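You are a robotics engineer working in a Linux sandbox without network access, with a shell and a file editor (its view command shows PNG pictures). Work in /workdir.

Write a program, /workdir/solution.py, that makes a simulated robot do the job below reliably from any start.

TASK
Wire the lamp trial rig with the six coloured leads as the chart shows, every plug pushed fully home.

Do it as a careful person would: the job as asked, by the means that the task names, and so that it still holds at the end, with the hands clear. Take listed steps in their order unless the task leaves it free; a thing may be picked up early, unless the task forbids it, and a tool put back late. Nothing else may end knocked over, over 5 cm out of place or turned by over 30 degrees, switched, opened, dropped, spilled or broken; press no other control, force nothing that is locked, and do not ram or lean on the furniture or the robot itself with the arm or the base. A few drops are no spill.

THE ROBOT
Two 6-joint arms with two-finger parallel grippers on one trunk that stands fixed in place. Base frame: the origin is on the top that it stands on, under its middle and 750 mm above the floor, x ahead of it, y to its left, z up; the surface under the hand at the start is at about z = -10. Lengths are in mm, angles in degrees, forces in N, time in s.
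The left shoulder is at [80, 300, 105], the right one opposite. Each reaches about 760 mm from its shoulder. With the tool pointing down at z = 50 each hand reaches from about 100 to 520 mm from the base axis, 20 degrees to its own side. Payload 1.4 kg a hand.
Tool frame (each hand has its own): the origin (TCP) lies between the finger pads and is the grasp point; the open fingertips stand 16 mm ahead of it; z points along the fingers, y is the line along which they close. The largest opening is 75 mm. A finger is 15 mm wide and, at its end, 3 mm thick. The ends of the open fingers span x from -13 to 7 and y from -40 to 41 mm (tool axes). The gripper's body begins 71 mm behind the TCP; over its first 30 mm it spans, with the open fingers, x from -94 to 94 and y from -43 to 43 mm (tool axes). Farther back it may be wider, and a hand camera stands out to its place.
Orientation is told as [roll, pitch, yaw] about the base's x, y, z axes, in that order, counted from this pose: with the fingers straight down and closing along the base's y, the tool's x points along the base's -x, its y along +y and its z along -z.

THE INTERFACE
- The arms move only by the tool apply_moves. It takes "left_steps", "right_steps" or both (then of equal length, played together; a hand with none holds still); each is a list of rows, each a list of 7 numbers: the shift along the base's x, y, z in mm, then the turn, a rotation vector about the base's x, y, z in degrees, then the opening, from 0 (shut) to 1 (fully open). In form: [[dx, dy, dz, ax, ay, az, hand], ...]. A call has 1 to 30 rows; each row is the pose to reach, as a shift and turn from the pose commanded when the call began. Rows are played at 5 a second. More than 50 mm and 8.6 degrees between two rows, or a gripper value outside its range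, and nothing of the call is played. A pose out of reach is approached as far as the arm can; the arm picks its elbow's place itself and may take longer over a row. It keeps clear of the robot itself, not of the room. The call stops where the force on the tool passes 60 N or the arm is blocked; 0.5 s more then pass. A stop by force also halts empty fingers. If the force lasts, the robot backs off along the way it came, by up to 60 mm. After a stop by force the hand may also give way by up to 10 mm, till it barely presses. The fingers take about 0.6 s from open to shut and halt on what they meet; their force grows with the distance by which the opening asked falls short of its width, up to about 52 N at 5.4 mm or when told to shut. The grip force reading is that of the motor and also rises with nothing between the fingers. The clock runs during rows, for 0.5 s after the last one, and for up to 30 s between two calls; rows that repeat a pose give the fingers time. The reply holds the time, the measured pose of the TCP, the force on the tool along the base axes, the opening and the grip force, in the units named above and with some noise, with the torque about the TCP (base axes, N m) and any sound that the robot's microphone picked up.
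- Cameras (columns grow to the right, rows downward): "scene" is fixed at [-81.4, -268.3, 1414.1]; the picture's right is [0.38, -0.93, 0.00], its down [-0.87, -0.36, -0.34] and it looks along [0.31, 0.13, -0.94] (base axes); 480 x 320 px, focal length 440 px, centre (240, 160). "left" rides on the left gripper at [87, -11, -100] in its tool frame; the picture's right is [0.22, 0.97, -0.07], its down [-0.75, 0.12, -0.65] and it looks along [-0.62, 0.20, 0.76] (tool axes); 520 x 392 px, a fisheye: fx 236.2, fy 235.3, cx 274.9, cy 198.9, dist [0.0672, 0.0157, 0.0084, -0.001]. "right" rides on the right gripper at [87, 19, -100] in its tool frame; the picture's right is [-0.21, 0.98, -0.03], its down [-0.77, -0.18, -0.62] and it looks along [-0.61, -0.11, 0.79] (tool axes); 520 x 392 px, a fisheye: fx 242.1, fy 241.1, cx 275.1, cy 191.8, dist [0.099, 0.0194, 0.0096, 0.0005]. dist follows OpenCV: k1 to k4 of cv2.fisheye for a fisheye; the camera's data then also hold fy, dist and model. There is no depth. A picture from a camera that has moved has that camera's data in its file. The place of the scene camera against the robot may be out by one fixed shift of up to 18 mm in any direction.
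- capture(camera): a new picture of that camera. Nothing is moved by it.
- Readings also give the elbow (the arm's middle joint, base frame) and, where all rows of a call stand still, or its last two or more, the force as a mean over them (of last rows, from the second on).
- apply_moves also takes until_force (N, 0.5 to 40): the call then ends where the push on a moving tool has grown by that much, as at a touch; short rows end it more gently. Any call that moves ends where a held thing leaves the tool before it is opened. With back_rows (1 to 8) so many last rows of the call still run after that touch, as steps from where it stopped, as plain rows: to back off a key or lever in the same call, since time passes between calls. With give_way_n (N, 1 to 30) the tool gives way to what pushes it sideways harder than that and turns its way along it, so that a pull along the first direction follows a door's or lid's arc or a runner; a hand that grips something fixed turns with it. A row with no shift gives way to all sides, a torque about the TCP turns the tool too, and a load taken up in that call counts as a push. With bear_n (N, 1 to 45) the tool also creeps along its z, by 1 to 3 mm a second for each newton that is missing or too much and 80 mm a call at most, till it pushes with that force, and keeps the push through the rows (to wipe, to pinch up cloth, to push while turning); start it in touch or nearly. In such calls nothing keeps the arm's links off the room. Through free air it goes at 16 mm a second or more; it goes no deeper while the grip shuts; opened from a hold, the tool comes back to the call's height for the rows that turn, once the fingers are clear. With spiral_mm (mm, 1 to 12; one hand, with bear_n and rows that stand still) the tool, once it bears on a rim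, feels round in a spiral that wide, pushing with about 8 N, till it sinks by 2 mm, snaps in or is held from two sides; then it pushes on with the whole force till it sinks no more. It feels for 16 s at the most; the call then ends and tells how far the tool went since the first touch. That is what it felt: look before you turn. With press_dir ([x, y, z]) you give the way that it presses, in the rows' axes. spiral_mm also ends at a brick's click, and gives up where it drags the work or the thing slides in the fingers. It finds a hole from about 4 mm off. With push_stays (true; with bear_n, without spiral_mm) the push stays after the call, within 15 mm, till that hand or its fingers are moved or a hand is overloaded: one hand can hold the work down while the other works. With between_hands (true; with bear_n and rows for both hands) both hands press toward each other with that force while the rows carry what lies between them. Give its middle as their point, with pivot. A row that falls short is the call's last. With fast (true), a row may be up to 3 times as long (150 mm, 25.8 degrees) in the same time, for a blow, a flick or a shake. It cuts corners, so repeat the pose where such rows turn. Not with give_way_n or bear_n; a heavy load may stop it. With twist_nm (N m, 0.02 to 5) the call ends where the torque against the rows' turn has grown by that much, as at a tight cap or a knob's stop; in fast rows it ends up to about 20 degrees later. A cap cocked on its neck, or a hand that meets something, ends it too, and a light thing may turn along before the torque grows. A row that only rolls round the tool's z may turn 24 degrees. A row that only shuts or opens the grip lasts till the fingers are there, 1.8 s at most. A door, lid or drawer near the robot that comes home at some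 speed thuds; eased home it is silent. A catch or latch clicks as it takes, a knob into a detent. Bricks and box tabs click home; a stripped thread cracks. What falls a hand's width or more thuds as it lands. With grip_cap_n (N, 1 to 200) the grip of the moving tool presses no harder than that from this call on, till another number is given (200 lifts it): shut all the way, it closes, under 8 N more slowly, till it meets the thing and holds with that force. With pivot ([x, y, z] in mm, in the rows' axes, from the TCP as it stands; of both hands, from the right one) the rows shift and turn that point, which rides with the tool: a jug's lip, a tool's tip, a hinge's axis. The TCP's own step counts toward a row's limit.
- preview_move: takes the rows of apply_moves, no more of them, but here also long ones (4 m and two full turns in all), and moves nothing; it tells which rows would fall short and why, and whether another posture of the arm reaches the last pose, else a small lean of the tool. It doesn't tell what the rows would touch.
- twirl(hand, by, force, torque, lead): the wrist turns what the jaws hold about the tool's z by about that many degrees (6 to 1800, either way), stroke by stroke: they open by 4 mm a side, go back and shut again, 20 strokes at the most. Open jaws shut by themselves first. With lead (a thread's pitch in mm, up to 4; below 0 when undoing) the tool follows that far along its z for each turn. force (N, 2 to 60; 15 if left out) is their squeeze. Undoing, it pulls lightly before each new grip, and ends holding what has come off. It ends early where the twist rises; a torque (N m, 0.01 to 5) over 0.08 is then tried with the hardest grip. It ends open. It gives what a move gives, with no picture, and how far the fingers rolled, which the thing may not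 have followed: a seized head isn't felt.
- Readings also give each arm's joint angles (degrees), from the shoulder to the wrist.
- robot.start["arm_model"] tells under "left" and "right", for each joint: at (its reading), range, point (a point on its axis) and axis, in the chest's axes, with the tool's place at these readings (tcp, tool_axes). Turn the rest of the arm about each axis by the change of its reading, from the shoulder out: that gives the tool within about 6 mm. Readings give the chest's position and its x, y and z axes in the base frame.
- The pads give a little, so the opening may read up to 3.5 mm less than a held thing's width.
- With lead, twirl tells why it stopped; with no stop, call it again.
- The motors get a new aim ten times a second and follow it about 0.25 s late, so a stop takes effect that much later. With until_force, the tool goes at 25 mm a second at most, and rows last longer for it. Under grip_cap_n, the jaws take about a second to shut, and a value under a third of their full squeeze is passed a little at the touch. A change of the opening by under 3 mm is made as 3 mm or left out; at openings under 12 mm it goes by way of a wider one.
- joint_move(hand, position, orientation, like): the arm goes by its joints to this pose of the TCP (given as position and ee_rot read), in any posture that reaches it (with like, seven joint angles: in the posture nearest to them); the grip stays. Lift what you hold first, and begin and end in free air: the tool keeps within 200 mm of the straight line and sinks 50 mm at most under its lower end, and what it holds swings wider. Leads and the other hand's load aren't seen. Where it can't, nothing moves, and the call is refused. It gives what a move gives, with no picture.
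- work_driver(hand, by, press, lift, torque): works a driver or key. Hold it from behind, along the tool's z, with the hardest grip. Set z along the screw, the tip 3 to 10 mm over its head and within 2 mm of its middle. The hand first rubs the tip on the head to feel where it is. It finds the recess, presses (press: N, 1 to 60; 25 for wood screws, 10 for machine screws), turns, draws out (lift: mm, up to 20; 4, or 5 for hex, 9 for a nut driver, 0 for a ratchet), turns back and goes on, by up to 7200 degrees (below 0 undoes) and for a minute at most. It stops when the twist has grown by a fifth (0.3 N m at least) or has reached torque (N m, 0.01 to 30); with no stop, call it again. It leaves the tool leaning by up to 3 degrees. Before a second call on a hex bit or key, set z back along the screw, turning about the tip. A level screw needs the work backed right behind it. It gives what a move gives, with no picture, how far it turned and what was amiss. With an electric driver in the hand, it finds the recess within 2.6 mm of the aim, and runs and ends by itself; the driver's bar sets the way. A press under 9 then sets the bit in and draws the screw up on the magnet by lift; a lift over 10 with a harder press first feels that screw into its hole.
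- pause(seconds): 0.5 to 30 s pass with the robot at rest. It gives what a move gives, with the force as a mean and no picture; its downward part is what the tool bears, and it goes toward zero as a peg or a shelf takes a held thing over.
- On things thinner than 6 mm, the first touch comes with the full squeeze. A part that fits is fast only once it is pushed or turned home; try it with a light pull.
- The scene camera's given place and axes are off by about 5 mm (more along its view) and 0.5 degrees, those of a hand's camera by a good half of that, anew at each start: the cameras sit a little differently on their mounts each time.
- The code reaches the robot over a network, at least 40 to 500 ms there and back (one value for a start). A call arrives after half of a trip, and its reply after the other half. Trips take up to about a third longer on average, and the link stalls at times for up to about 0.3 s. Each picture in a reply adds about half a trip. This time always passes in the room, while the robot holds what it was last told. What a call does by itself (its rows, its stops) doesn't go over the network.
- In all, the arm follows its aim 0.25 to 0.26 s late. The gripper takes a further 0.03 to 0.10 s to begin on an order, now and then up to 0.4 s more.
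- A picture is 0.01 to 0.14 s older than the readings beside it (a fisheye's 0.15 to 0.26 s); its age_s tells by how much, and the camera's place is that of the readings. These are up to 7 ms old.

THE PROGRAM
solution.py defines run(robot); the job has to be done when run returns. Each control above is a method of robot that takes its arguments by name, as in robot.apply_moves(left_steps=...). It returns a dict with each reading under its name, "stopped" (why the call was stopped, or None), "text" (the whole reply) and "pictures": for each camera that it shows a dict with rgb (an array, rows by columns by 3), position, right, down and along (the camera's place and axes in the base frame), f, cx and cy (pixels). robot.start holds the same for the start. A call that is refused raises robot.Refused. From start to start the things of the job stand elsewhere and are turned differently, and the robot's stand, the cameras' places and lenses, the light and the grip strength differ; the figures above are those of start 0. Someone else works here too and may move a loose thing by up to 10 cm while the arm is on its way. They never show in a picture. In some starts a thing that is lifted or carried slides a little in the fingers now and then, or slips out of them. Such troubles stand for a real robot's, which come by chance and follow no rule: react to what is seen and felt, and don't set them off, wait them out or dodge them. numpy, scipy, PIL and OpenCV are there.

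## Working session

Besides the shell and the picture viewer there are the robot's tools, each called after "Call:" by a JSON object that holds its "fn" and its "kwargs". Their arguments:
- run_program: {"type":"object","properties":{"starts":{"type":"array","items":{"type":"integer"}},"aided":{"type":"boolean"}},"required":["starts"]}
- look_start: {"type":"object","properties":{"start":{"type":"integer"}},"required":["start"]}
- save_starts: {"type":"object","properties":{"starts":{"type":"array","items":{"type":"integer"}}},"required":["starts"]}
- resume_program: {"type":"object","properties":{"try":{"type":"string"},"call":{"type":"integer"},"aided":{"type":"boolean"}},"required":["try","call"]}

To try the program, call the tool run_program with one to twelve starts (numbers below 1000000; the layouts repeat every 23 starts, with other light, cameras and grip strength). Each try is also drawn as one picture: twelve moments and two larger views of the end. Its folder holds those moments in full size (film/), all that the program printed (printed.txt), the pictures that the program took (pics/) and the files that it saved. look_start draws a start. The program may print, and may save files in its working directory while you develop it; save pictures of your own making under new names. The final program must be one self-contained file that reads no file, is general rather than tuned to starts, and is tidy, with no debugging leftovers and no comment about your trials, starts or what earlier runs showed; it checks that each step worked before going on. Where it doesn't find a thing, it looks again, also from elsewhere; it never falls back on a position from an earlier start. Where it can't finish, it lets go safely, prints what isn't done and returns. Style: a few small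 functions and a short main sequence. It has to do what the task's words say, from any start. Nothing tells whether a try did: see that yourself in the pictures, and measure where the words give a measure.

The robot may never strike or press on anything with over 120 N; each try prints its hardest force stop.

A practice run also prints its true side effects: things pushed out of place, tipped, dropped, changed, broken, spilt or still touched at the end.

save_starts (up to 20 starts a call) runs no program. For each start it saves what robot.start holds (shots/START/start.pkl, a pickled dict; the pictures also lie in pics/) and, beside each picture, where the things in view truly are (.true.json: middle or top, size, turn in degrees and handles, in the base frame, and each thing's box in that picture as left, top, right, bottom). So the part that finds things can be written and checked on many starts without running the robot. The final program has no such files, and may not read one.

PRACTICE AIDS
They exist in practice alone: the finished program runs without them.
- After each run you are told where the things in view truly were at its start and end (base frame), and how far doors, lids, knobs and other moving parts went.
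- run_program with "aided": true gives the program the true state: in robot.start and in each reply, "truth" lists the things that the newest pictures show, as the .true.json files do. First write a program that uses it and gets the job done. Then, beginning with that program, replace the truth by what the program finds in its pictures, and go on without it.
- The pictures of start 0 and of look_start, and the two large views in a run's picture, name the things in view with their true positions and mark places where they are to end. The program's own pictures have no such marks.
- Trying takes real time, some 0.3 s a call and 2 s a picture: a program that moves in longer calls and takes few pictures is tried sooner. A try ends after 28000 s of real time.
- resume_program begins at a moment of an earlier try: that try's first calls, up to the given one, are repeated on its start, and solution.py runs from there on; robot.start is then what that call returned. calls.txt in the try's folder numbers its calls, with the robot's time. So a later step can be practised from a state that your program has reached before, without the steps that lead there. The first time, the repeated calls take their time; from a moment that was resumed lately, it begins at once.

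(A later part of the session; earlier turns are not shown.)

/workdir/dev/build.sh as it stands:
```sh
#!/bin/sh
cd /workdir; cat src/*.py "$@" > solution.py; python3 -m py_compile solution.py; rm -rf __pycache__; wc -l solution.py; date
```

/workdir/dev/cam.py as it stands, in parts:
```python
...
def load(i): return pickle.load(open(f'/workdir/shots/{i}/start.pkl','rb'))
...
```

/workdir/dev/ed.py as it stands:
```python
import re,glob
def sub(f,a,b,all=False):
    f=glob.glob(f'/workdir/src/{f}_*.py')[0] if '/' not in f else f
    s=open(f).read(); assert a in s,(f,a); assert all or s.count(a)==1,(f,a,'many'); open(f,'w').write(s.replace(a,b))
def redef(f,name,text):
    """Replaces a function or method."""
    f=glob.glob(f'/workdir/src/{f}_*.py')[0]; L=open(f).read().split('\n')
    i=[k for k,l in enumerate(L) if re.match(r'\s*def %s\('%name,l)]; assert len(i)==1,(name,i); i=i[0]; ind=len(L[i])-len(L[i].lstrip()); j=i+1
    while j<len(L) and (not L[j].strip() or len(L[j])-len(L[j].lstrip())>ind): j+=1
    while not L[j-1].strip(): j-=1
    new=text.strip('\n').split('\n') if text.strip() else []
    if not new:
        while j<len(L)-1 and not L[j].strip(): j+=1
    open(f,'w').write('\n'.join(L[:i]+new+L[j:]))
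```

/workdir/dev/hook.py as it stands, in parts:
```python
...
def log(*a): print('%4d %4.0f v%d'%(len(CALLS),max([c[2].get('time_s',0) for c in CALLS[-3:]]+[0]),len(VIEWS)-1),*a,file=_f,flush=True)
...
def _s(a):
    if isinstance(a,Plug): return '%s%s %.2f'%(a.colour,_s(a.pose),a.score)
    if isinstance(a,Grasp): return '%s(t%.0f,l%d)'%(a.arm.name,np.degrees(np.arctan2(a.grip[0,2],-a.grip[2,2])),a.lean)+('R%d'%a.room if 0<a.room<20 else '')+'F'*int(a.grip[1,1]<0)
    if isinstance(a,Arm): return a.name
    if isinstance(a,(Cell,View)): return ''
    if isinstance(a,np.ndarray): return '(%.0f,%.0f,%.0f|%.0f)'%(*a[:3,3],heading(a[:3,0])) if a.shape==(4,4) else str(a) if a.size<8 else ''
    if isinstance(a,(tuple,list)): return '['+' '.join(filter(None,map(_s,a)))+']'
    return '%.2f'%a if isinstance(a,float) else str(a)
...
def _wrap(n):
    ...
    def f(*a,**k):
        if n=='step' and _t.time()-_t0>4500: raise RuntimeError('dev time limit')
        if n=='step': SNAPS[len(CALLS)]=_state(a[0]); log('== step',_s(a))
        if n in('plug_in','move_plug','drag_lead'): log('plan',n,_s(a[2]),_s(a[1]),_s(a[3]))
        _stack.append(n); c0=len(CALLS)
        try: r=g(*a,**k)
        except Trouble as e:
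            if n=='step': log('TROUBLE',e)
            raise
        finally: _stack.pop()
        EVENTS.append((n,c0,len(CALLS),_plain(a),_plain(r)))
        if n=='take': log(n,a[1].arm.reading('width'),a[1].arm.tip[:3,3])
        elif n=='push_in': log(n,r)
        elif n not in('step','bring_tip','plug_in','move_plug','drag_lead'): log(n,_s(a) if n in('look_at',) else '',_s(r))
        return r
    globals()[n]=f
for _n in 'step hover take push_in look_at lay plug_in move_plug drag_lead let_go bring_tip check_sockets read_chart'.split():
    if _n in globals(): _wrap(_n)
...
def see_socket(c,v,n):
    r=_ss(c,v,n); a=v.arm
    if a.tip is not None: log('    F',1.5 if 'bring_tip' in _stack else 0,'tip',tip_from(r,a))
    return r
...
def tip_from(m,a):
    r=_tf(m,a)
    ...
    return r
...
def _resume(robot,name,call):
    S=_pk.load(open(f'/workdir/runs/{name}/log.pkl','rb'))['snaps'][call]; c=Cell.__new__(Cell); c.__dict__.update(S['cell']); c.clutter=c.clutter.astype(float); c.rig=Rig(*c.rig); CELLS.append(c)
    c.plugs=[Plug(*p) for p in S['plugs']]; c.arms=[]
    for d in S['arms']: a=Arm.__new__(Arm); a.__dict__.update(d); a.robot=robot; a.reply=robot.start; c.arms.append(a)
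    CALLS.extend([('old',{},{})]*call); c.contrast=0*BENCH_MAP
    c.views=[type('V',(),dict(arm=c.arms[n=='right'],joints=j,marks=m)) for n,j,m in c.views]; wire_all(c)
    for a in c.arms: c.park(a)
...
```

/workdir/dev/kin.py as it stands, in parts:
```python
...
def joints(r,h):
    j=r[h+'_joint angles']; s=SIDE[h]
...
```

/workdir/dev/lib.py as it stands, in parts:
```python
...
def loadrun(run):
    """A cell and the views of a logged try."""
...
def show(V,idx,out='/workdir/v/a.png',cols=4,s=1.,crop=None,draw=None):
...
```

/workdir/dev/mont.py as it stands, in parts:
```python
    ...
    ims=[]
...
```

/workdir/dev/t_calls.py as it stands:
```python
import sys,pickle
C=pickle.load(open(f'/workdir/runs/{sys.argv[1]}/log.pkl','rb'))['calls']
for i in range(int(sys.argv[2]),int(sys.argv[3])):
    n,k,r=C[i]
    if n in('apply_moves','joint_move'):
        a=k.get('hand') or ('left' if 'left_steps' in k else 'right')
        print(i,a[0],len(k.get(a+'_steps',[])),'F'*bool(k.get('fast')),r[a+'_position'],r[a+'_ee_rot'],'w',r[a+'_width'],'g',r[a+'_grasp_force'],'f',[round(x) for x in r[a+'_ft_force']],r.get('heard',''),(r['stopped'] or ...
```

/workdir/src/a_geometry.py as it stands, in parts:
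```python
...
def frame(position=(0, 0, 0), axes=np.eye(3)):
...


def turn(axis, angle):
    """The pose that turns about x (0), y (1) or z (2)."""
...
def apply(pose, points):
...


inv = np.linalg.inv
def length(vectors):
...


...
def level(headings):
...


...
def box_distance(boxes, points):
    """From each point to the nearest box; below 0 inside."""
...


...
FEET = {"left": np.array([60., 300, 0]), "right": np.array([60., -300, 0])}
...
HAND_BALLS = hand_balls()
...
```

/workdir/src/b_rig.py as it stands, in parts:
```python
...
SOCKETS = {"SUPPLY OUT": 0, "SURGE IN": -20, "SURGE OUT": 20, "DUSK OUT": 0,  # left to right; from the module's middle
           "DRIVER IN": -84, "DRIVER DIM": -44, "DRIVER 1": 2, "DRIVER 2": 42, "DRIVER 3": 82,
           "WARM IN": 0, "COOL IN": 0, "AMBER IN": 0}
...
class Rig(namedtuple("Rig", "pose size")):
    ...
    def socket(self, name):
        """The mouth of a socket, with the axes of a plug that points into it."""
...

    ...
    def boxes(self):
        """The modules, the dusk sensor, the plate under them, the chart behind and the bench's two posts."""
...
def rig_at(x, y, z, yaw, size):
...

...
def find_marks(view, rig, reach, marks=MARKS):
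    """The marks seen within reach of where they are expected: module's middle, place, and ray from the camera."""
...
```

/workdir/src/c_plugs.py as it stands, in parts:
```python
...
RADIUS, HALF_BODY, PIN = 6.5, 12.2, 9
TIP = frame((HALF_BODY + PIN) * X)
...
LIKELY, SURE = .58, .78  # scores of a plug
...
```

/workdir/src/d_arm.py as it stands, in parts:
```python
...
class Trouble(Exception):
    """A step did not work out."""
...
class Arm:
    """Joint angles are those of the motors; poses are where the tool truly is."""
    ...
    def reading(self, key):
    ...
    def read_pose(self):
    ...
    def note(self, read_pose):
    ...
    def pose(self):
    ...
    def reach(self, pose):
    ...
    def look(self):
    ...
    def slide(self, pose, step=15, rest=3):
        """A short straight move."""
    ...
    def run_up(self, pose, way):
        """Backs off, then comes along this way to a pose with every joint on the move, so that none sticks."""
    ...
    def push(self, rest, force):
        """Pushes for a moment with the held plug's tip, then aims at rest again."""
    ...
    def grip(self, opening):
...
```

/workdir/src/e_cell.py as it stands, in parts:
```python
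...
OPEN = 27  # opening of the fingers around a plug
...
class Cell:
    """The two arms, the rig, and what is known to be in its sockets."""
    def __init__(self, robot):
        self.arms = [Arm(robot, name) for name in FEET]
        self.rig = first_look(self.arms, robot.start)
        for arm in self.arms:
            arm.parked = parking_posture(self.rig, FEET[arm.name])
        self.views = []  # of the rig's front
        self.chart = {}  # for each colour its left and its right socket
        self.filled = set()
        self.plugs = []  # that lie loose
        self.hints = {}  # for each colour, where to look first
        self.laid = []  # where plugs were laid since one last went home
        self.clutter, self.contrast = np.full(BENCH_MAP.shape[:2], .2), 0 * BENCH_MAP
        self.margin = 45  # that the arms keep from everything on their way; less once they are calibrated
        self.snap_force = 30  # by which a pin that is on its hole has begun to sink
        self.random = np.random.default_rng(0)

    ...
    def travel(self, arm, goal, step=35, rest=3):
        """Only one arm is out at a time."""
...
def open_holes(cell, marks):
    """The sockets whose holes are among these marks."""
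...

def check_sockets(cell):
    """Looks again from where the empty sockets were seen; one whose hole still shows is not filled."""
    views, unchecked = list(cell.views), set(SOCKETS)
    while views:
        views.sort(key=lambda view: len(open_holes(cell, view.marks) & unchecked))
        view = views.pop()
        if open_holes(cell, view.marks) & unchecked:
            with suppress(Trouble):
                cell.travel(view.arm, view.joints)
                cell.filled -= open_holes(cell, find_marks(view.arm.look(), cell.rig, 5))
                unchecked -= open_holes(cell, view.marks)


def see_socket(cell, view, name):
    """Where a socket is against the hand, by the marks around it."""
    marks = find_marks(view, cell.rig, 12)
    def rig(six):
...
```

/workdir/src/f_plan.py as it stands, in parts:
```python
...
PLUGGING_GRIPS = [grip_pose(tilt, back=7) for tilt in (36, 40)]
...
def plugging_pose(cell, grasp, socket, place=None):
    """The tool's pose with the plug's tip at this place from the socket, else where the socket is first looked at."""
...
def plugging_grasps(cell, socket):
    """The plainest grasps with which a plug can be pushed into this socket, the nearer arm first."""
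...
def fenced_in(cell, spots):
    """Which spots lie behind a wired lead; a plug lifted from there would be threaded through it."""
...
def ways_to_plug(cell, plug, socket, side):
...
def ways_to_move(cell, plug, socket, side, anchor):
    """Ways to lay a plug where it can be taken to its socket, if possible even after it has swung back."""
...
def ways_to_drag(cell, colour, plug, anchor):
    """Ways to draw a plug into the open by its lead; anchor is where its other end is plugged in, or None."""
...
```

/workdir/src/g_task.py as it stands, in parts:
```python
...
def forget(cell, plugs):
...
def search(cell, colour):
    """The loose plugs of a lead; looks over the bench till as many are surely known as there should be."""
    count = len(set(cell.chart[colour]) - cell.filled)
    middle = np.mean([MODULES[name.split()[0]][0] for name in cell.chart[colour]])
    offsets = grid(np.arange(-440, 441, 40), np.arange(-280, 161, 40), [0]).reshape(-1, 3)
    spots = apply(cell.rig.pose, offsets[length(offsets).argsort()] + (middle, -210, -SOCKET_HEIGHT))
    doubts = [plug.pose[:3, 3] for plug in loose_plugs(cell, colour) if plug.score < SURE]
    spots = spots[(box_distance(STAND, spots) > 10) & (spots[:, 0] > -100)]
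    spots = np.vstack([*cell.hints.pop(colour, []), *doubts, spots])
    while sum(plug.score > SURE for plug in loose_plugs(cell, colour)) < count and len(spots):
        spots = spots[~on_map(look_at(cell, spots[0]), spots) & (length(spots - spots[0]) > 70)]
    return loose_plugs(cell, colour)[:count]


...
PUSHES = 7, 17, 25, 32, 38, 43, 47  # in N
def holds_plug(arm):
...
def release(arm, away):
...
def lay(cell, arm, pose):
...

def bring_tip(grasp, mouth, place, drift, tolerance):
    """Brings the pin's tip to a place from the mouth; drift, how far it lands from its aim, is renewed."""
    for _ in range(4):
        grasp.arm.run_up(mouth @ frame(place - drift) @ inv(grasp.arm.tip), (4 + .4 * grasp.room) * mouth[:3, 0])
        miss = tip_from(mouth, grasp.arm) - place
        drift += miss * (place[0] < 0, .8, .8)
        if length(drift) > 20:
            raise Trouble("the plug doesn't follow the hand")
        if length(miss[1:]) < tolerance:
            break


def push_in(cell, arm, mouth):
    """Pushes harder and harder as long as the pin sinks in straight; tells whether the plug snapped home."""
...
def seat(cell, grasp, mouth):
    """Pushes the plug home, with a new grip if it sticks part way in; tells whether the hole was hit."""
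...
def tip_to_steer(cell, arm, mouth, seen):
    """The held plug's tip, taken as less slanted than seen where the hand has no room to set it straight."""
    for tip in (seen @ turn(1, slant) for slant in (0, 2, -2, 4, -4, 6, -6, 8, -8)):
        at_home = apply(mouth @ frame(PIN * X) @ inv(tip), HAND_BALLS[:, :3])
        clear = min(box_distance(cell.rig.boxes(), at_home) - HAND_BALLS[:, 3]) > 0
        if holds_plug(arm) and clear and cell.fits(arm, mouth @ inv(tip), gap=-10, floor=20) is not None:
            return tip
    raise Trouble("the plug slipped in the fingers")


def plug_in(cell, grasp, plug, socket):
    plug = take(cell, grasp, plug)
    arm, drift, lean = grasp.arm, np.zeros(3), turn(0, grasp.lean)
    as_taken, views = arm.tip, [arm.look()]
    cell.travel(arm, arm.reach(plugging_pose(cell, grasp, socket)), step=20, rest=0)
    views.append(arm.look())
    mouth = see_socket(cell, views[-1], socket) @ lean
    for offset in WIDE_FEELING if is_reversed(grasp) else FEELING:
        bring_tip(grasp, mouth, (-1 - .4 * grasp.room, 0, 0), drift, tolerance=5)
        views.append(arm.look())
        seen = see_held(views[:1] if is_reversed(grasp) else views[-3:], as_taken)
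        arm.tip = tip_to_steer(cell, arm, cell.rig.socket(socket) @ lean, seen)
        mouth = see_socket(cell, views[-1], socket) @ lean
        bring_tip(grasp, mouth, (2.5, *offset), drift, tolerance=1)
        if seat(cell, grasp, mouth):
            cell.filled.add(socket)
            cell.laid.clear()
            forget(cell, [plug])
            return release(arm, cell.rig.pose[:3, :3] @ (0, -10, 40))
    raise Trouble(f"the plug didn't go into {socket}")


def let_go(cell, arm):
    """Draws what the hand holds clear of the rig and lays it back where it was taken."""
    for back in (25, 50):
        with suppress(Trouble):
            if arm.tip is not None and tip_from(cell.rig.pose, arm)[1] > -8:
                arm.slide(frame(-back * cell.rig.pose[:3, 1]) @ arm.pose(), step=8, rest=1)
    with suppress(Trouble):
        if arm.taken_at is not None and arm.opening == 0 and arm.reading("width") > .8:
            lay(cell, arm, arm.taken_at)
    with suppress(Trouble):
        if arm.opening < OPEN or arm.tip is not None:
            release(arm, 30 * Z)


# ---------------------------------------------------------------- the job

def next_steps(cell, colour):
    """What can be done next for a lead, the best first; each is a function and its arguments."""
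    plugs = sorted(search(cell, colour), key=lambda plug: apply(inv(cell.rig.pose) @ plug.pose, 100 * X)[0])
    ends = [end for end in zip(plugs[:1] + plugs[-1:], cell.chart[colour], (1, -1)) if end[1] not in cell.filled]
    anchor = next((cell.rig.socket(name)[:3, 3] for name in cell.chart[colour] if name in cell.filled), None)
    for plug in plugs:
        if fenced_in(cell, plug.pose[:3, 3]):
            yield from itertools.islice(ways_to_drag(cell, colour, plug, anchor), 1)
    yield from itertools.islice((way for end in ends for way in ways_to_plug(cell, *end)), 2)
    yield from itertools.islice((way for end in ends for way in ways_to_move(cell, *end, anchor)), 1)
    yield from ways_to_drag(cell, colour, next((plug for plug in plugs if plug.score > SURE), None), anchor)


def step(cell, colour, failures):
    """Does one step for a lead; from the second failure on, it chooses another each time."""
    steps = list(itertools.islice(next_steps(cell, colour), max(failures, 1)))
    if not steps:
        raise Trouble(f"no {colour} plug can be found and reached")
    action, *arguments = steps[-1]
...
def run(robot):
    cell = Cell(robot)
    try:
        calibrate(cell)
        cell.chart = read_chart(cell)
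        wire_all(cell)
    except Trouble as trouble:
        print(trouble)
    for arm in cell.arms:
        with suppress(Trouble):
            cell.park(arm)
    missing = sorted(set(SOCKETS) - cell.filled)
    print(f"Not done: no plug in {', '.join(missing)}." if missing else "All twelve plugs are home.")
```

```bash
cd /workdir && cat > dev/t_snap2.py <<'E'
exec(open('dev/lib.py').read())
rows=[]
for f in sorted(glob.glob('runs/03*/log.pkl')):
    run=f.split('/')[1]; D=pickle.load(open(f,'rb')); C=D['calls']; rig=rig_at(*D['numbers']); R=[]
    arms={n:Arm(type('R',(),dict(start=D['start'])),n) for n in FEET}
    for a,e in zip(arms.values(),D['errors']): a.errors=e
    for n,c0,c1,a,r in D['events']:
        if n=='push_in' and (r or c1-c0==7):
            arm=arms[a[1]]; mouth=a[2]; arm.reply=C[c0-1][2]; arm.note(arm.read_pose()); T=inv(mouth)@arm.pose()@turn(1,180)
            s=min(SOCKETS,key=lambda s:length((rig.socket(s)-mouth)[:3,3])); vi=max(i for i,v in enumerate(D['views']) if v['call']<=c0)
            R.append([PUSHES[min(c1-c0-1,6)]+10*(not r),run,c0,vi,a[1][0],s,Rotation.from_matrix(T[:3,:3]).as_euler('xyz',degrees=True).round(1),T[:3,3].round(1),arm.joints.round()])
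    med=np.median([r[0] for r in R]); rows+=[[r[0]-med]+r for r in R]
rows.sort(key=lambda r:-r[0]); pickle.dump(rows,open('/tmp/rows.pkl','wb'))
for r in rows[:10]: print(*r)
print('least tilt')
for r in sorted([r for r in rows if abs(r[7][2])<90],key=lambda r:-r[7][1])[:12]: print(*r)
print('most yaw')
for r in sorted([r for r in rows if abs(r[7][2])<90],key=lambda r:-abs(r[7][2]))[:8]: print(*r)
print('left, yawed')
for r in sorted([r for r in rows if r[5]=='l'],key=lambda r:r[9][0])[:10]: print(*r)
E
python3 dev/t_snap2.py
```

```text
25.0 57 034_start2319 446 75 l DRIVER IN [  0.2 -33.3   0.6] [-20.9  -0.5   9.5] [-55.  51.  49.  62.  27. -55.]
25.0 57 034_start2319 459 75 l DRIVER IN [  2.2 -36.1   0.1] [-19.1   0.3   7.2] [-56.  51.  49.  62.  30. -56.]
25.0 57 034_start2319 1613 251 r DRIVER 1 [  0.1 -32.6  -0.6] [-28.4   0.6   6.2] [ 21.   3. 123.  23. -10.  13.]
22.0 47 033_start93 132 32 l SURGE IN [  0.2 -35.2  -0.1] [-32.2  -0.3  11.5] [-61.   9. 113.  36.  30. -55.]
15.0 47 031_start59 244 53 l SURGE IN [ -0.1 -34.6   0.5] [-23.7   0.6   9.6] [-38.  14. 110.  28.  20. -33.]
15.0 32 034_start2303 223 45 l SURGE IN [  0.  -34.1  -0.1] [-36.6   1.3   9.5] [-17.  -2. 128.  20.   7. -15.]
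8.0 25 031_start62 130 32 l SUPPLY OUT [  0.  -38.9   0.1] [-32.6  -2.    8. ] [  4. -17. 143.  15.  -0.  -1.]
8.0 25 032_start65 623 107 l DRIVER IN [  0.5 -33.4  -0.5] [-29.    2.2   8.2] [-56.  48.  53.  60.  27. -55.]
8.0 25 034_start2303 376 69 l SURGE OUT [  0.  -35.3  -0.1] [-30.7   0.4   9.2] [-24.   1. 124.  19.  11. -21.]
8.0 25 034_start2303 405 74 l DRIVER IN [  0.  -35.2  -0.1] [-29.3  -0.    9.4] [-45.  22.  98.  32.  22. -41.]
least tilt
0.0 25 032_start63 512 89 l DRIVER IN [  0.8 -32.   -1.4] [-28.7   0.   10.1] [-39.  19. 102.  30.  19. -32.]
0.0 17 032_start64 598 91 l DRIVER IN [  0.9 -32.3  -0.9] [-33.9   1.1   9.7] [-37.   7. 117.  30.  22. -38.]
0.0 32 031_start59 666 113 l DRIVER IN [  0.4 -32.4  -0.9] [-27.4   0.5  10.1] [-58.  48.  55.  57.  27. -51.]
25.0 57 034_start2319 1613 251 r DRIVER 1 [  0.1 -32.6  -0.6] [-28.4   0.6   6.2] [ 21.   3. 123.  23. -10.  13.]
0.0 17 032_start64 793 116 l DUSK OUT [  0.4 -32.7  -0.6] [-33.4   0.8   9.4] [-24.  -5. 130.  25.  17. -26.]
0.0 32 032_start67 688 99 l SURGE OUT [  0.2 -32.8  -2.3] [-34.5   3.7   9.7] [-45.  22.  99.  35.  24. -36.]
0.0 25 032_start63 444 80 l DUSK OUT [ -0.1 -33.   -0.7] [-34.9  -1.5   8.3] [-28.   9. 116.  22.  14. -22.]
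0.0 32 034_start2305 519 84 l DRIVER IN [  0.3 -33.2  -0.6] [-31.3   1.   12.3] [-53.  39.  71.  51.  24. -45.]
-8.0 17 033_start93 171 36 r WARM IN [ -0.  -33.2  -1. ] [-41.    0.2   8.1] [-42. -11. 135.  34.  21. -30.]
25.0 57 034_start2319 446 75 l DRIVER IN [  0.2 -33.3   0.6] [-20.9  -0.5   9.5] [-55.  51.  49.  62.  27. -55.]
8.0 25 032_start65 623 107 l DRIVER IN [  0.5 -33.4  -0.5] [-29.    2.2   8.2] [-56.  48.  53.  60.  27. -55.]
0.0 25 032_start63 479 85 l DRIVER DIM [ -0.2 -33.5  -0.9] [-28.3  -2.2  11.1] [-44.  24.  96.  31.  22. -37.]
most yaw
0.0 32 032_start67 688 99 l SURGE OUT [  0.2 -32.8  -2.3] [-34.5   3.7   9.7] [-45.  22.  99.  35.  24. -36.]
0.0 25 033_start93 926 120 r DRIVER 2 [ -0.5 -44.6   2.3] [-38.2   0.4   5.2] [ 31. -23. 157.  17. -48.   3.]
0.0 32 031_start59 335 64 r DRIVER 1 [ -0.2 -35.5   2. ] [-28.5  -0.5   7.8] [ 22.  -6. 133.  19. -15.  19.]
-8.0 17 031_start77 237 47 l SUPPLY OUT [  0.8 -39.8  -1.8] [-30.6  -0.    7.3] [-26.  -3. 132.  18.  16. -18.]
-7.0 25 034_start2319 1470 231 r DRIVER 2 [ -0.1 -36.2   1.6] [-27.5  -2.3   9. ] [ 13.  -2. 129.  17.  -5.   4.]
0.0 25 031_start77 180 40 l SURGE IN [  0.6 -35.5  -1.5] [-30.8   2.    8.1] [-39.  10. 115.  29.  21. -31.]
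0.0 25 032_start63 512 89 l DRIVER IN [  0.8 -32.   -1.4] [-28.7   0.   10.1] [-39.  19. 102.  30.  19. -32.]
0.0 17 034_start2303 283 55 r AMBER IN [ -0.  -35.7  -1.4] [-35.9   0.8   8.9] [-25.   9. 117.  27.  13. -22.]
left, yawed
0.0 17 032_start112 726 127 l SUPPLY OUT [ -0.7   1.9 179.9] [-23.9   0.9   8.1] [-76.  -9. 129.  55.   0.  63.]
0.0 17 034_start2320 352 53 l SUPPLY OUT [  -0.4    0.1 -179.7] [-22.6  -0.5   6.7] [-74. -10. 130.  55.  -2.  65.]
22.0 47 033_start93 132 32 l SURGE IN [  0.2 -35.2  -0.1] [-32.2  -0.3  11.5] [-61.   9. 113.  36.  30. -55.]
0.0 32 033_start116 136 32 l SURGE IN [  0.5 -34.8  -0.7] [-34.6   1.    9.6] [-61.   8. 114.  36.  30. -56.]
0.0 32 032_start67 724 104 l DRIVER IN [  0.7 -38.8  -1. ] [-33.7   2.3   9. ] [-60.  50.  55.  54.  35. -50.]
0.0 32 031_start59 666 113 l DRIVER IN [  0.4 -32.4  -0.9] [-27.4   0.5  10.1] [-58.  48.  55.  57.  27. -51.]
0.0 25 031_start77 326 62 l DRIVER IN [  0.6 -34.3  -1.3] [-30.8   1.1   8.9] [-57.  47.  58.  58.  28. -50.]
25.0 57 034_start2319 459 75 l DRIVER IN [  2.2 -36.1   0.1] [-19.1   0.3   7.2] [-56.  51.  49.  62.  30. -56.]
8.0 25 032_start65 623 107 l DRIVER IN [  0.5 -33.4  -0.5] [-29.    2.2   8.2] [-56.  48.  53.  60.  27. -55.]
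25.0 57 034_start2319 446 75 l DRIVER IN [  0.2 -33.3   0.6] [-20.9  -0.5   9.5] [-55.  51.  49.  62.  27. -55.]
```

```bash
cd /workdir && awk '$1>=417 && $1<=447' runs/034_start2319/dev.txt | cut -c1-160; python3 dev/t_calls.py 034_start2319 425 441 | cut -c1-150; cat > dev/t.py <<'E'
exec(open('dev/lib.py').read())
c,V,C=loadrun('034_start2319'); m=c.rig.socket('DRIVER IN')
for i in (73,74,75): print(i,inv(V[i].tip)[:3,3],(inv(m)@V[i].tool)[:3,3])
for n,c0,c1,a,r in c.D['events']:
    if n=='push_in' and c0==446: print((inv(m)@a[2])[:3,3])
print((inv(TIP)@PLUGGING_GRIPS[0])[:3,3])
def ring(x): return np.c_[np.full(24,x),6.5*level(np.arange(0,360,15))[:,:2]]
show(V,[26,72,73,74,75,69],cols=3,s=3,crop=(170,170),draw=lambda v:[] if v.tip is None else [(apply(v.tool@v.tip@inv(TIP),ring(x)),(0,255,255)) for x in(-12.2,12.2)])
E
python3 dev/t.py
```

```text
 417  581 v70 == step [black 0]
 421  584 v71 look_at [[ 137.4 -137.4    6.8]] 
 429    0 v71 plan plug_in black(160,-132,7|-123) 0.84 left(t36,l0) DRIVER IN
 434  601 v72 hover  black(161,-137,7|-123) 0.89
 438  607 v72 take 12.0 [-14.3   0.   22.2]
 442  613 v74     F 0 tip [-31.   -7.6  23.6]
 443  616 v74     F 1.5 tip [-14.9  -4.   -4.4]
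 444  619 v74     F 1.5 tip [-6.6 -3.1 -1.8]
 445  619 v75 held(1.0,1.1,4)
 445  619 v75     F 0 tip [-5.8 -1.5 -0.2]
 446  622 v75     F 1.5 tip [ 1.4 -0.6  0.1]
 446  622 v75     F p tip [ 1.4 -0.6  0.1]
 447  624 v75     F p tip [ 3.5 -0.1  0.7]
425 r 20  [109.2, -590.7, 145.3] [-0.2, -5.2, -79.7] w 27.2 g 0.1 f [0, 2, -1]  
431 l 30  [95.3, 49.1, 149.6] [-11.0, -23.6, -79.6] w 26.9 g 0.0 f [1, 1, -1]  
432 l 10  [166.0, -132.5, 79.6] [-0.1, -37.1, -123.2] w 26.9 g 0.1 f [-1, 2, -1]  
434 l 3  [165.1, -134.8, 30.2] [-0.9, -36.6, -122.9] w 26.9 g 0.0 f [0, 0, 0]  
435 l 5  [166.1, -137.2, 24.5] [0.5, -37.5, -123.7] w 26.9 g 0.3 f [0, 0, 4]  
436 l 3  [165.2, -139.4, 25.3] [0.7, -38.2, -124.1] w 12.3 g 51.0 f [0, -1, 1]  
437 l 5  [166.1, -136.8, 81.0] [0.1, -37.9, -123.7] w 12.0 g 51.0 f [0, 0, -2]  
440 l 23  [364.1, -113.9, 80.0] [-0.2, -33.3, 4.0] w 12.0 g 50.8 f [-1, 2, -1]  
73 [-24.64   0.     9.47] [-254.78  -11.33   30.03]
74 [-24.64   0.     9.47] [-54.92  -7.35  33.79]
75 [-24.64   0.     9.47] [-30.54  -2.82   8.21]
[-0.36  0.15 -0.35]
[-32.16   0.     9.16]
```

View /workdir/v/a.png

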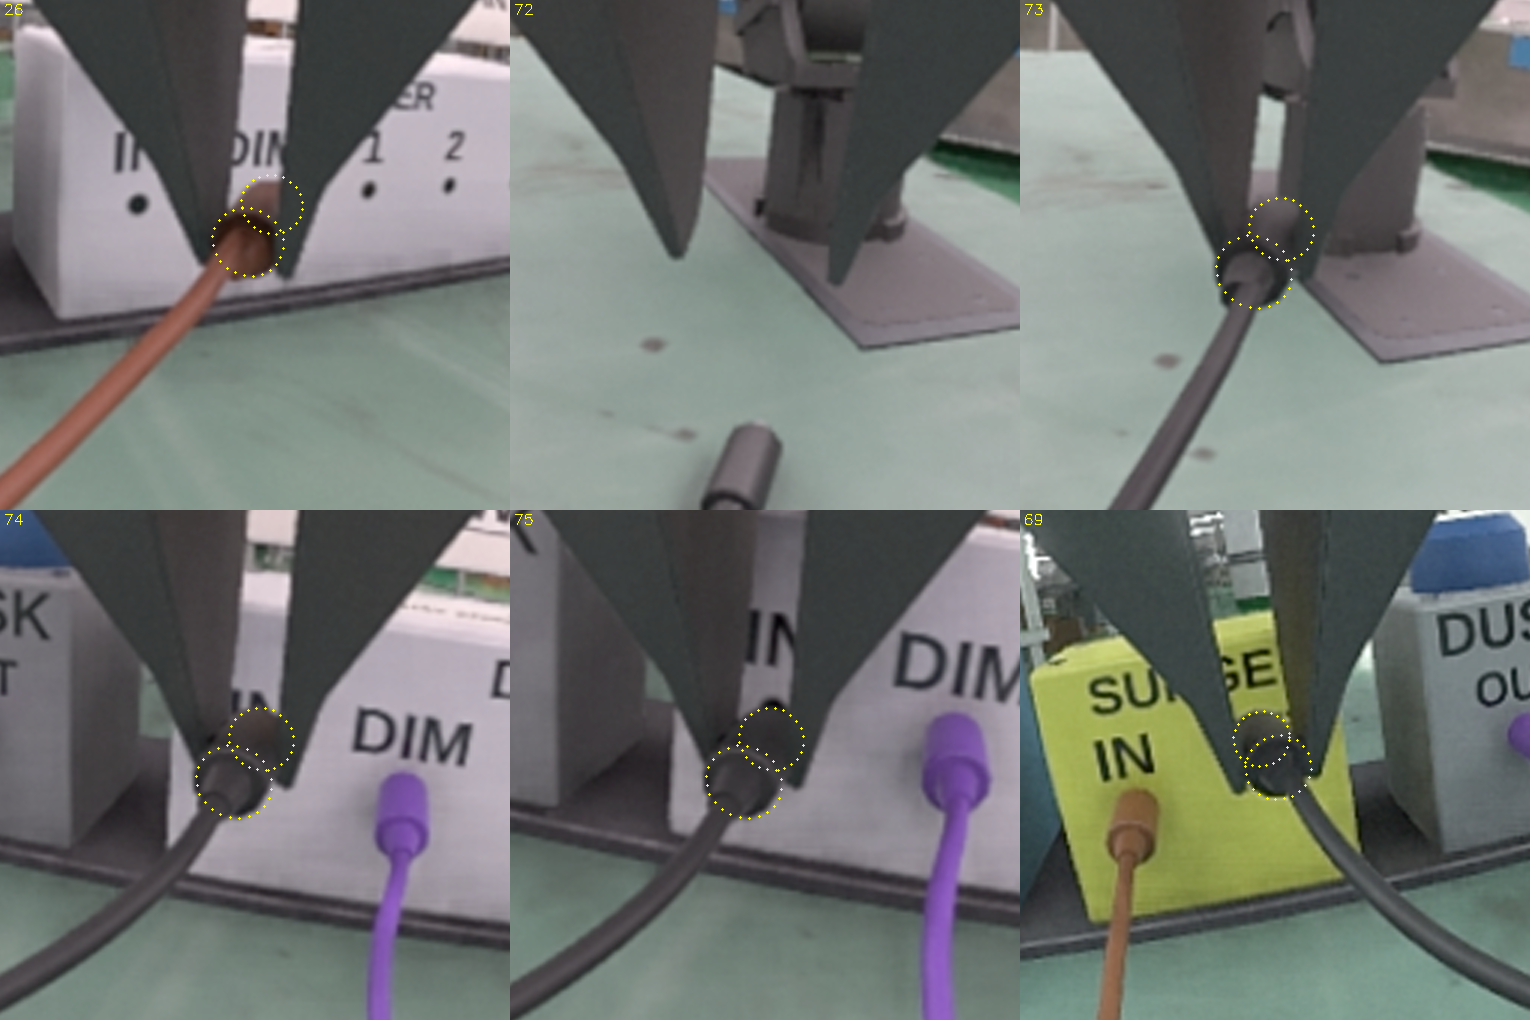

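```bash
cd /workdir && cat > dev/t_pick.py <<'E'
exec(open('dev/lib.py').read())
M=[];G=[]
for f in sorted(glob.glob(f'runs/{sys.argv[1]}*/log.pkl')):
    run=f.split('/')[1]; D=pickle.load(open(f,'rb')); C=D['calls']; rig=rig_at(*D['numbers'])
    arms={n:Arm(type('R',(),dict(start=D['start'])),n) for n in FEET}
    for a,e in zip(arms.values(),D['errors']): a.errors=e
    for n,c0,c1,a,r in D['events']:
        if n=='take':
            arm=arms[a[1][0]]; P=r[1]; want=P@a[1][1]; row=[]
            for k in(3,2): arm.reply=C[c1-k][2]; arm.note(arm.read_pose()); row+=[*(arm.pose()-want)[:3,3]@P[:3,:3]]
            e=[x for x in D['events'] if x[0]=='plug_in' and x[1]==c0]
            if e:
                s=e[0][3][3]; tries=sum(x[0]=='push_in' and c0<x[1]<e[0][2] for x in D['events'])
                b=apply(rig.socket(s)@turn(0,a[1][2])@frame(PIN*X)@inv(TIP)@frame((row[3],0,row[5]))@a[1][1],HAND_BALLS[:,:3])
                G.append((min(box_distance(rig.boxes(),b)-HAND_BALLS[:,3]),tries,row[3],row[4],row[5],s,run))
            M.append(row)
M=np.array(M); print(len(M)); print(np.percentile(M,[1,10,50,90,99],axis=0)); print('over 3,4,5:',[(length(M[:,:2])>t).mean().round(2) for t in(3,4,5)],[(abs(M[:,0])>t).mean().round(2) for t in(3,4,5)])
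print([(round(float(g[0]),1),g[5],g[6][9:]) for g in sorted(G)[:14]])
A=np.array([g[:5] for g in G])
for k,name in((2,'x'),(3,'y'),(4,'z')): print(name,[(lo,int(m.sum()),float(A[m,1].mean().round(2))) for lo,hi in zip((-99,-5,-3,-1,1,3,5),(-5,-3,-1,1,3,5,99)) if (m:=(A[:,k]>=lo)&(A[:,k]<hi)).any()])
E
python3 dev/t_pick.py 03
```

```text
265
[[-171.66  -93.59   -3.95 -171.12  -95.3    -3.84]
 [ -83.16  -36.09   -2.95  -81.79  -35.71   -2.98]
 [  -2.99    0.2    -1.34   -1.17    0.29   -1.49]
 [   0.52   46.64    0.57    1.93   46.25    0.49]
 [  32.52  122.65    2.35   33.12  121.17    1.97]]
over 3,4,5: [np.float64(0.74), np.float64(0.6), np.float64(0.46)] [np.float64(0.55), np.float64(0.43), np.float64(0.37)]
[(0.7, 'DRIVER 2', '2319'), (2.8, 'SURGE IN', '59'), (2.9, 'SURGE OUT', '2305'), (3.1, 'DRIVER 3', '2319'), (4.0, 'SUPPLY OUT', '59'), (4.1, 'DUSK OUT', '2319'), (5.1, 'DRIVER 1', '59'), (5.1, 'SUPPLY OUT', '77'), (5.7, 'SURGE OUT', '65'), (5.9, 'SUPPLY OUT', '62'), (6.0, 'DRIVER IN', '63'), (6.0, 'DRIVER 1', '63'), (6.1, 'DRIVER 2', '59'), (6.1, 'DRIVER IN', '59')]
x [(-99, 2, 1.0), (-5, 8, 1.0), (-3, 58, 1.14), (-1, 85, 1.18), (1, 19, 1.58), (3, 3, 1.33), (5, 4, 1.5)]
y [(-99, 3, 1.67), (-5, 5, 1.4), (-3, 29, 1.03), (-1, 88, 1.18), (1, 40, 1.4), (3, 14, 1.0)]
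z [(-5, 14, 1.29), (-3, 106, 1.17), (-1, 49, 1.31), (1, 10, 1.0)]
```

```bash
cd /workdir && python3 - <<'E'
exec(open('dev/ed.py').read())
sub('e',"        self.filled = set()\n","        self.filled, self.stuck = set(), set()  # sockets whose plug is home, or only part way in\n")
redef('e','check_sockets','''
def check_sockets(cell):
    """Looks again from where the empty sockets were seen; a hole shows only if no plug is in it."""
    views, unchecked = list(cell.views), set(SOCKETS)
    while views:
        views.sort(key=lambda view: len(open_holes(cell, view.marks) & unchecked))
        view = views.pop()
        if sought := open_holes(cell, view.marks) & unchecked:
            with suppress(Trouble):
                cell.travel(view.arm, view.joints)
                empty = open_holes(cell, find_marks(view.arm.look(), cell.rig, 5))
                cell.filled -= empty
                cell.stuck = (cell.stuck | sought) - empty - cell.filled
                unchecked -= sought
''')
sub('g',"count = len(set(cell.chart[colour]) - cell.filled)","count = len(set(cell.chart[colour]) - cell.filled - cell.stuck)")
redef('g','bring_tip','''
def bring_tip(grasp, mouth, place, drift, tolerance):
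    """Brings the pin's tip to a place from the mouth; drift, how far it lands from its aim, is renewed."""
    arm = grasp.arm
    for _ in range(4):
        arm.run_up(mouth @ frame(place - drift) @ inv(arm.tip), (4 + .4 * grasp.room) * mouth[:3, 0])
        miss = tip_from(mouth, arm) - place
        drift += miss * (place[0] < 0 or arm.opening > 0, .8, .8)  # in depth only where nothing touches
        if length(drift) > 20:
            raise Trouble("the plug doesn't follow the hand")
        if length(miss * (arm.opening > 0, 1, 1)) < tolerance:
            break
''')
redef('g','push_in','''
def push_in(cell, arm, mouth, in_hole=False):
    """Pushes harder and harder as long as the pin sinks in straight; tells whether the plug snapped home."""
    arm.heard, lead, first = "", arm.aim - arm.joints, tip_from(mouth, arm)
    depths, moved = [], np.zeros(3)
    for force in PUSHES:
        astray = moved - np.clip(moved, (-99, -1.2, -1), (99, 1.2, .6))
        rest = arm.reach(mouth @ frame(first + moved - astray) @ inv(arm.tip)) + lead
        with suppress(Trouble):
            arm.push(rest, mouth[:3, :3] @ (force * X - astray))
        if "snap" in arm.heard:
            cell.snap_force = min(cell.snap_force, force)
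            return True
        moved = tip_from(mouth, arm) - first
        depths.append(moved[0])
        sinks = in_hole or min(.07 * (force - 7), 1.8) <= depths[-1] - depths[0] < PIN + 3
        if not (sinks or force < cell.snap_force) or length(moved[1:]) > 5 or not holds_plug(arm):
            break
    return False
''')
redef('g','seat','''
def draws_out(arm, mouth):
    """Draws the hand back; tells whether the plug came along."""
    with suppress(Trouble):
        arm.slide(mouth @ frame(-10 * X) @ inv(arm.tip), step=5)
    return holds_plug(arm) and tip_from(mouth, arm)[0] < -2


def leave_in(cell, arm, socket, home):
    (cell.filled if home else cell.stuck).add(socket)
    cell.laid.clear()
    release(arm, cell.rig.pose[:3, :3] @ (0, -10, 40))
    if not home:
        raise Trouble(f"the plug in {socket} is not home")
''')
sub('g','''        if seat(cell, grasp, mouth):
            cell.filled.add(socket)
            cell.laid.clear()
            forget(cell, [plug])
            return release(arm, cell.rig.pose[:3, :3] @ (0, -10, 40))
    raise Trouble(f"the plug didn't go into {socket}")
''','''        home = push_in(cell, arm, mouth)
        if home or not draws_out(arm, mouth):
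            forget(cell, [plug])
            return leave_in(cell, arm, socket, home)
    raise Trouble(f"the plug didn't go into {socket}")


def press_home(cell, grasp, socket):
    """Takes a new grip on a plug that is only part way in, and pushes again."""
    arm = grasp.arm
    cell.travel(arm, arm.reach(plugging_pose(cell, grasp, socket)))
    mouth = see_socket(cell, arm.look(), socket) @ turn(0, grasp.lean)
    arm.tip = inv(grasp.grip) @ TIP
    bring_tip(grasp, mouth, (PIN - 4, 0, -1), np.zeros(3), tolerance=2)
    arm.grip(0)
    cell.stuck.remove(socket)
    if not holds_plug(arm):
        raise Trouble(f"no plug is in {socket}")
    leave_in(cell, arm, socket, push_in(cell, arm, mouth, in_hole=True))
''')
sub('g',"HAND_BALLS[:, 3]) > 0\n","HAND_BALLS[:, 3]) > 2\n")
redef('g','let_go','''
def let_go(cell, arm):
    """Draws what the hand holds clear of the rig and, if it came along, lays it back where it was taken."""
    def at_rig():
        return arm.tip is not None and tip_from(cell.rig.pose, arm)[1] > -8

    for back in (25, 50):
        with suppress(Trouble):
            if at_rig():
                arm.slide(frame(-back * cell.rig.pose[:3, 1]) @ arm.pose(), step=8, rest=1)
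    with suppress(Trouble):
        if arm.taken_at is not None and arm.reading("width") > .8 and not at_rig():
            lay(cell, arm, arm.taken_at)
    with suppress(Trouble):
        if arm.opening < OPEN or arm.tip is not None:
            release(arm, 30 * Z)
''')
redef('g','next_steps','''
def next_steps(cell, colour):
    """What can be done next for a lead, the best first; each is a function and its arguments."""
    sockets, taken = cell.chart[colour], cell.filled | cell.stuck
    for socket in cell.stuck.intersection(sockets):
        yield from ((press_home, grasp, socket) for grasp in plugging_grasps(cell, socket)[:3])
    if taken >= set(sockets):
        return
    plugs = sorted(search(cell, colour), key=lambda plug: apply(inv(cell.rig.pose) @ plug.pose, 100 * X)[0])
    ends = [end for end in zip(plugs[:1] + plugs[-1:], sockets, (1, -1)) if end[1] not in taken]
    anchor = next((cell.rig.socket(name)[:3, 3] for name in sockets if name in taken), None)
    for plug in plugs:
        if fenced_in(cell, plug.pose[:3, 3]):
            yield from itertools.islice(ways_to_drag(cell, colour, plug, anchor), 1)
    yield from itertools.islice((way for end in ends for way in ways_to_plug(cell, *end)), 2)
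    yield from itertools.islice((way for end in ends for way in ways_to_move(cell, *end, anchor)), 1)
    yield from ways_to_drag(cell, colour, next((plug for plug in plugs if plug.score > SURE), None), anchor)
''')
sub('g','''f"Not done: no plug in {', '.join(missing)}."''','''f"Not done: no plug is home in {', '.join(missing)}."''')
sub('dev/hook.py',"        _stack.append(n)","        if n=='press_home': log('plan',n,_s(a[1]),_s(a[2]))\n        _stack.append(n)")
sub('dev/hook.py',"read_chart'.split()","read_chart press_home'.split()")
sub('dev/hook.py',"c=Cell.__new__(Cell);","c=Cell.__new__(Cell); c.stuck=set(globals().get('STUCK',()));")
E
echo "RESUME=('034_start2319',500); STUCK=['DRIVER IN']" > /tmp/r.py; dev/build.sh /tmp/r.py dev/hook.py; sed -n '495,503p' runs/034_start2319/calls.txt | cut -c1-100
```

```text
1632 solution.py
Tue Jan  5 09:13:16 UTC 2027
495 735.6 s apply_moves
496 735.7 s preview_move
497 740.6 s apply_moves
498 742.8 s apply_moves
499 744.2 s apply_moves
500 745.4 s apply_moves
501 745.5 s preview_move
502 745.6 s preview_move
503 747.6 s apply_moves
```

Call:
{"fn": "resume_program", "kwargs": {"try": "034_start2319", "call": 500}}

```text
start 2319: the program ran to its end; ended at 1814 s after 901 calls; force stops 0; side effects: none; picture: runs/035_start2319/film.png
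truly, at the start (base frame, mm): brown rig lead middle [286.0, 16.0, 2.0]; brown lead plug middle [295.0, 158.0, 5.0], turned -9.0 degrees; brown lead plug middle [341.0, -104.0, 5.0], turned -126.0 degrees; black rig lead middle [117.0, 6.0, 2.0]; black lead plug middle [89.0, 149.0, 5.0], turned 34.0 degrees; black lead plug middle [138.0, -140.0, 5.0], turned -148.0 degrees; purple rig lead middle [184.0, 32.0, 2.0]; purple lead plug middle [222.0, 153.0, 5.0], turned 134.0 degrees; red rig lead middle [249.0, -501.0, 3.0]; red lead plug middle [270.0, -306.0, 5.0], turned 17.0 degrees; red lead plug middle [300.0, -661.0, 5.0], turned -100.0 degrees; yellow rig lead middle [282.0, -437.0, 2.0]; yellow lead plug middle [309.0, -289.0, 5.0], turned -20.0 degrees; yellow lead plug middle [335.0, -562.0, 5.0], turned -119.0 degrees; white rig lead middle [238.0, -396.0, 2.0]; white lead plug middle [210.0, -204.0, 5.0], turned -143.0 degrees
truly, at the end (base frame, mm): brown rig lead middle [309.0, 131.0, 33.0]; brown lead plug middle [384.0, 184.0, 40.0], turned -86.0 degrees; brown lead plug middle [390.0, 93.0, 40.0], turned -88.0 degrees; black rig lead middle [324.0, -35.0, 28.0]; black lead plug middle [393.0, 54.0, 40.0], turned -63.0 degrees; black lead plug middle [405.0, -106.0, 40.0], turned -132.0 degrees; purple rig lead middle [333.0, -100.0, 26.0]; purple lead plug middle [408.0, -145.0, 40.0], turned -90.0 degrees; red rig lead middle [362.0, -375.0, 19.0]; red lead plug middle [385.0, -209.0, 7.0], turned 27.0 degrees; red lead plug middle [434.0, -471.0, 41.0], turned 94.0 degrees; yellow rig lead middle [346.0, -315.0, 22.0]; yellow lead plug middle [413.0, -229.0, 40.0], turned -67.0 degrees; yellow lead plug middle [426.0, -380.0, 40.0],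 turned -101.0 degrees; white rig lead middle [378.0, -394.0, 24.0]; white lead plug middle [417.0, -269.0, 40.0], turned 39.0 degrees
red lead: the red plug is not where it was seen
red lead: the plug doesn't follow the hand
red lead: the plug doesn't follow the hand
red lead: no red plug can be found and reached
red lead: no red plug can be found and reached
red lead: no red plug can be found and reached
red lead: no red plug can be found and reached
red lead: no red plug can be found and reached
red lead: no red plug can be found and reached
red lead: no red plug can be found and reached
red lead: no red plug can be found and reached
red lead: no red plug can be found and reached
red lead: no red plug can be found and reached
red lead: no red plug can be found and reached
red lead: no red plug can be found and reached
red lead: no red plug can be found and reached
red lead: no red plug can be found and reached
red lead: no red plug can be found and reached
red lead: no red plug can be found and reached
red lead: no red plug can be found and reached
red lead: no red plug can be found and reached
red lead: no red plug can be found and reached
red lead: no red plug can be found and reached
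```

```bash
cd /workdir && ls && wc -l src/* && ls runs 2>/dev/null | tail -5; ls -d */ ; cat dev/build.sh
```

```text
dev
pics
runs
shots
solution.py
src
start0
v
  188 src/a_geometry.py
  161 src/b_rig.py
   44 src/bb_chart.py
  180 src/c_plugs.py
  230 src/d_arm.py
  224 src/e_cell.py
  179 src/f_plan.py
  326 src/g_task.py
 1532 total
034_start2303
034_start2305
034_start2319
034_start2320
035_start2319
dev/
pics/
runs/
shots/
src/
start0/
v/
#!/bin/sh
cd /workdir; cat src/*.py "$@" > solution.py; python3 -m py_compile solution.py; rm -rf __pycache__; wc -l solution.py; date
```

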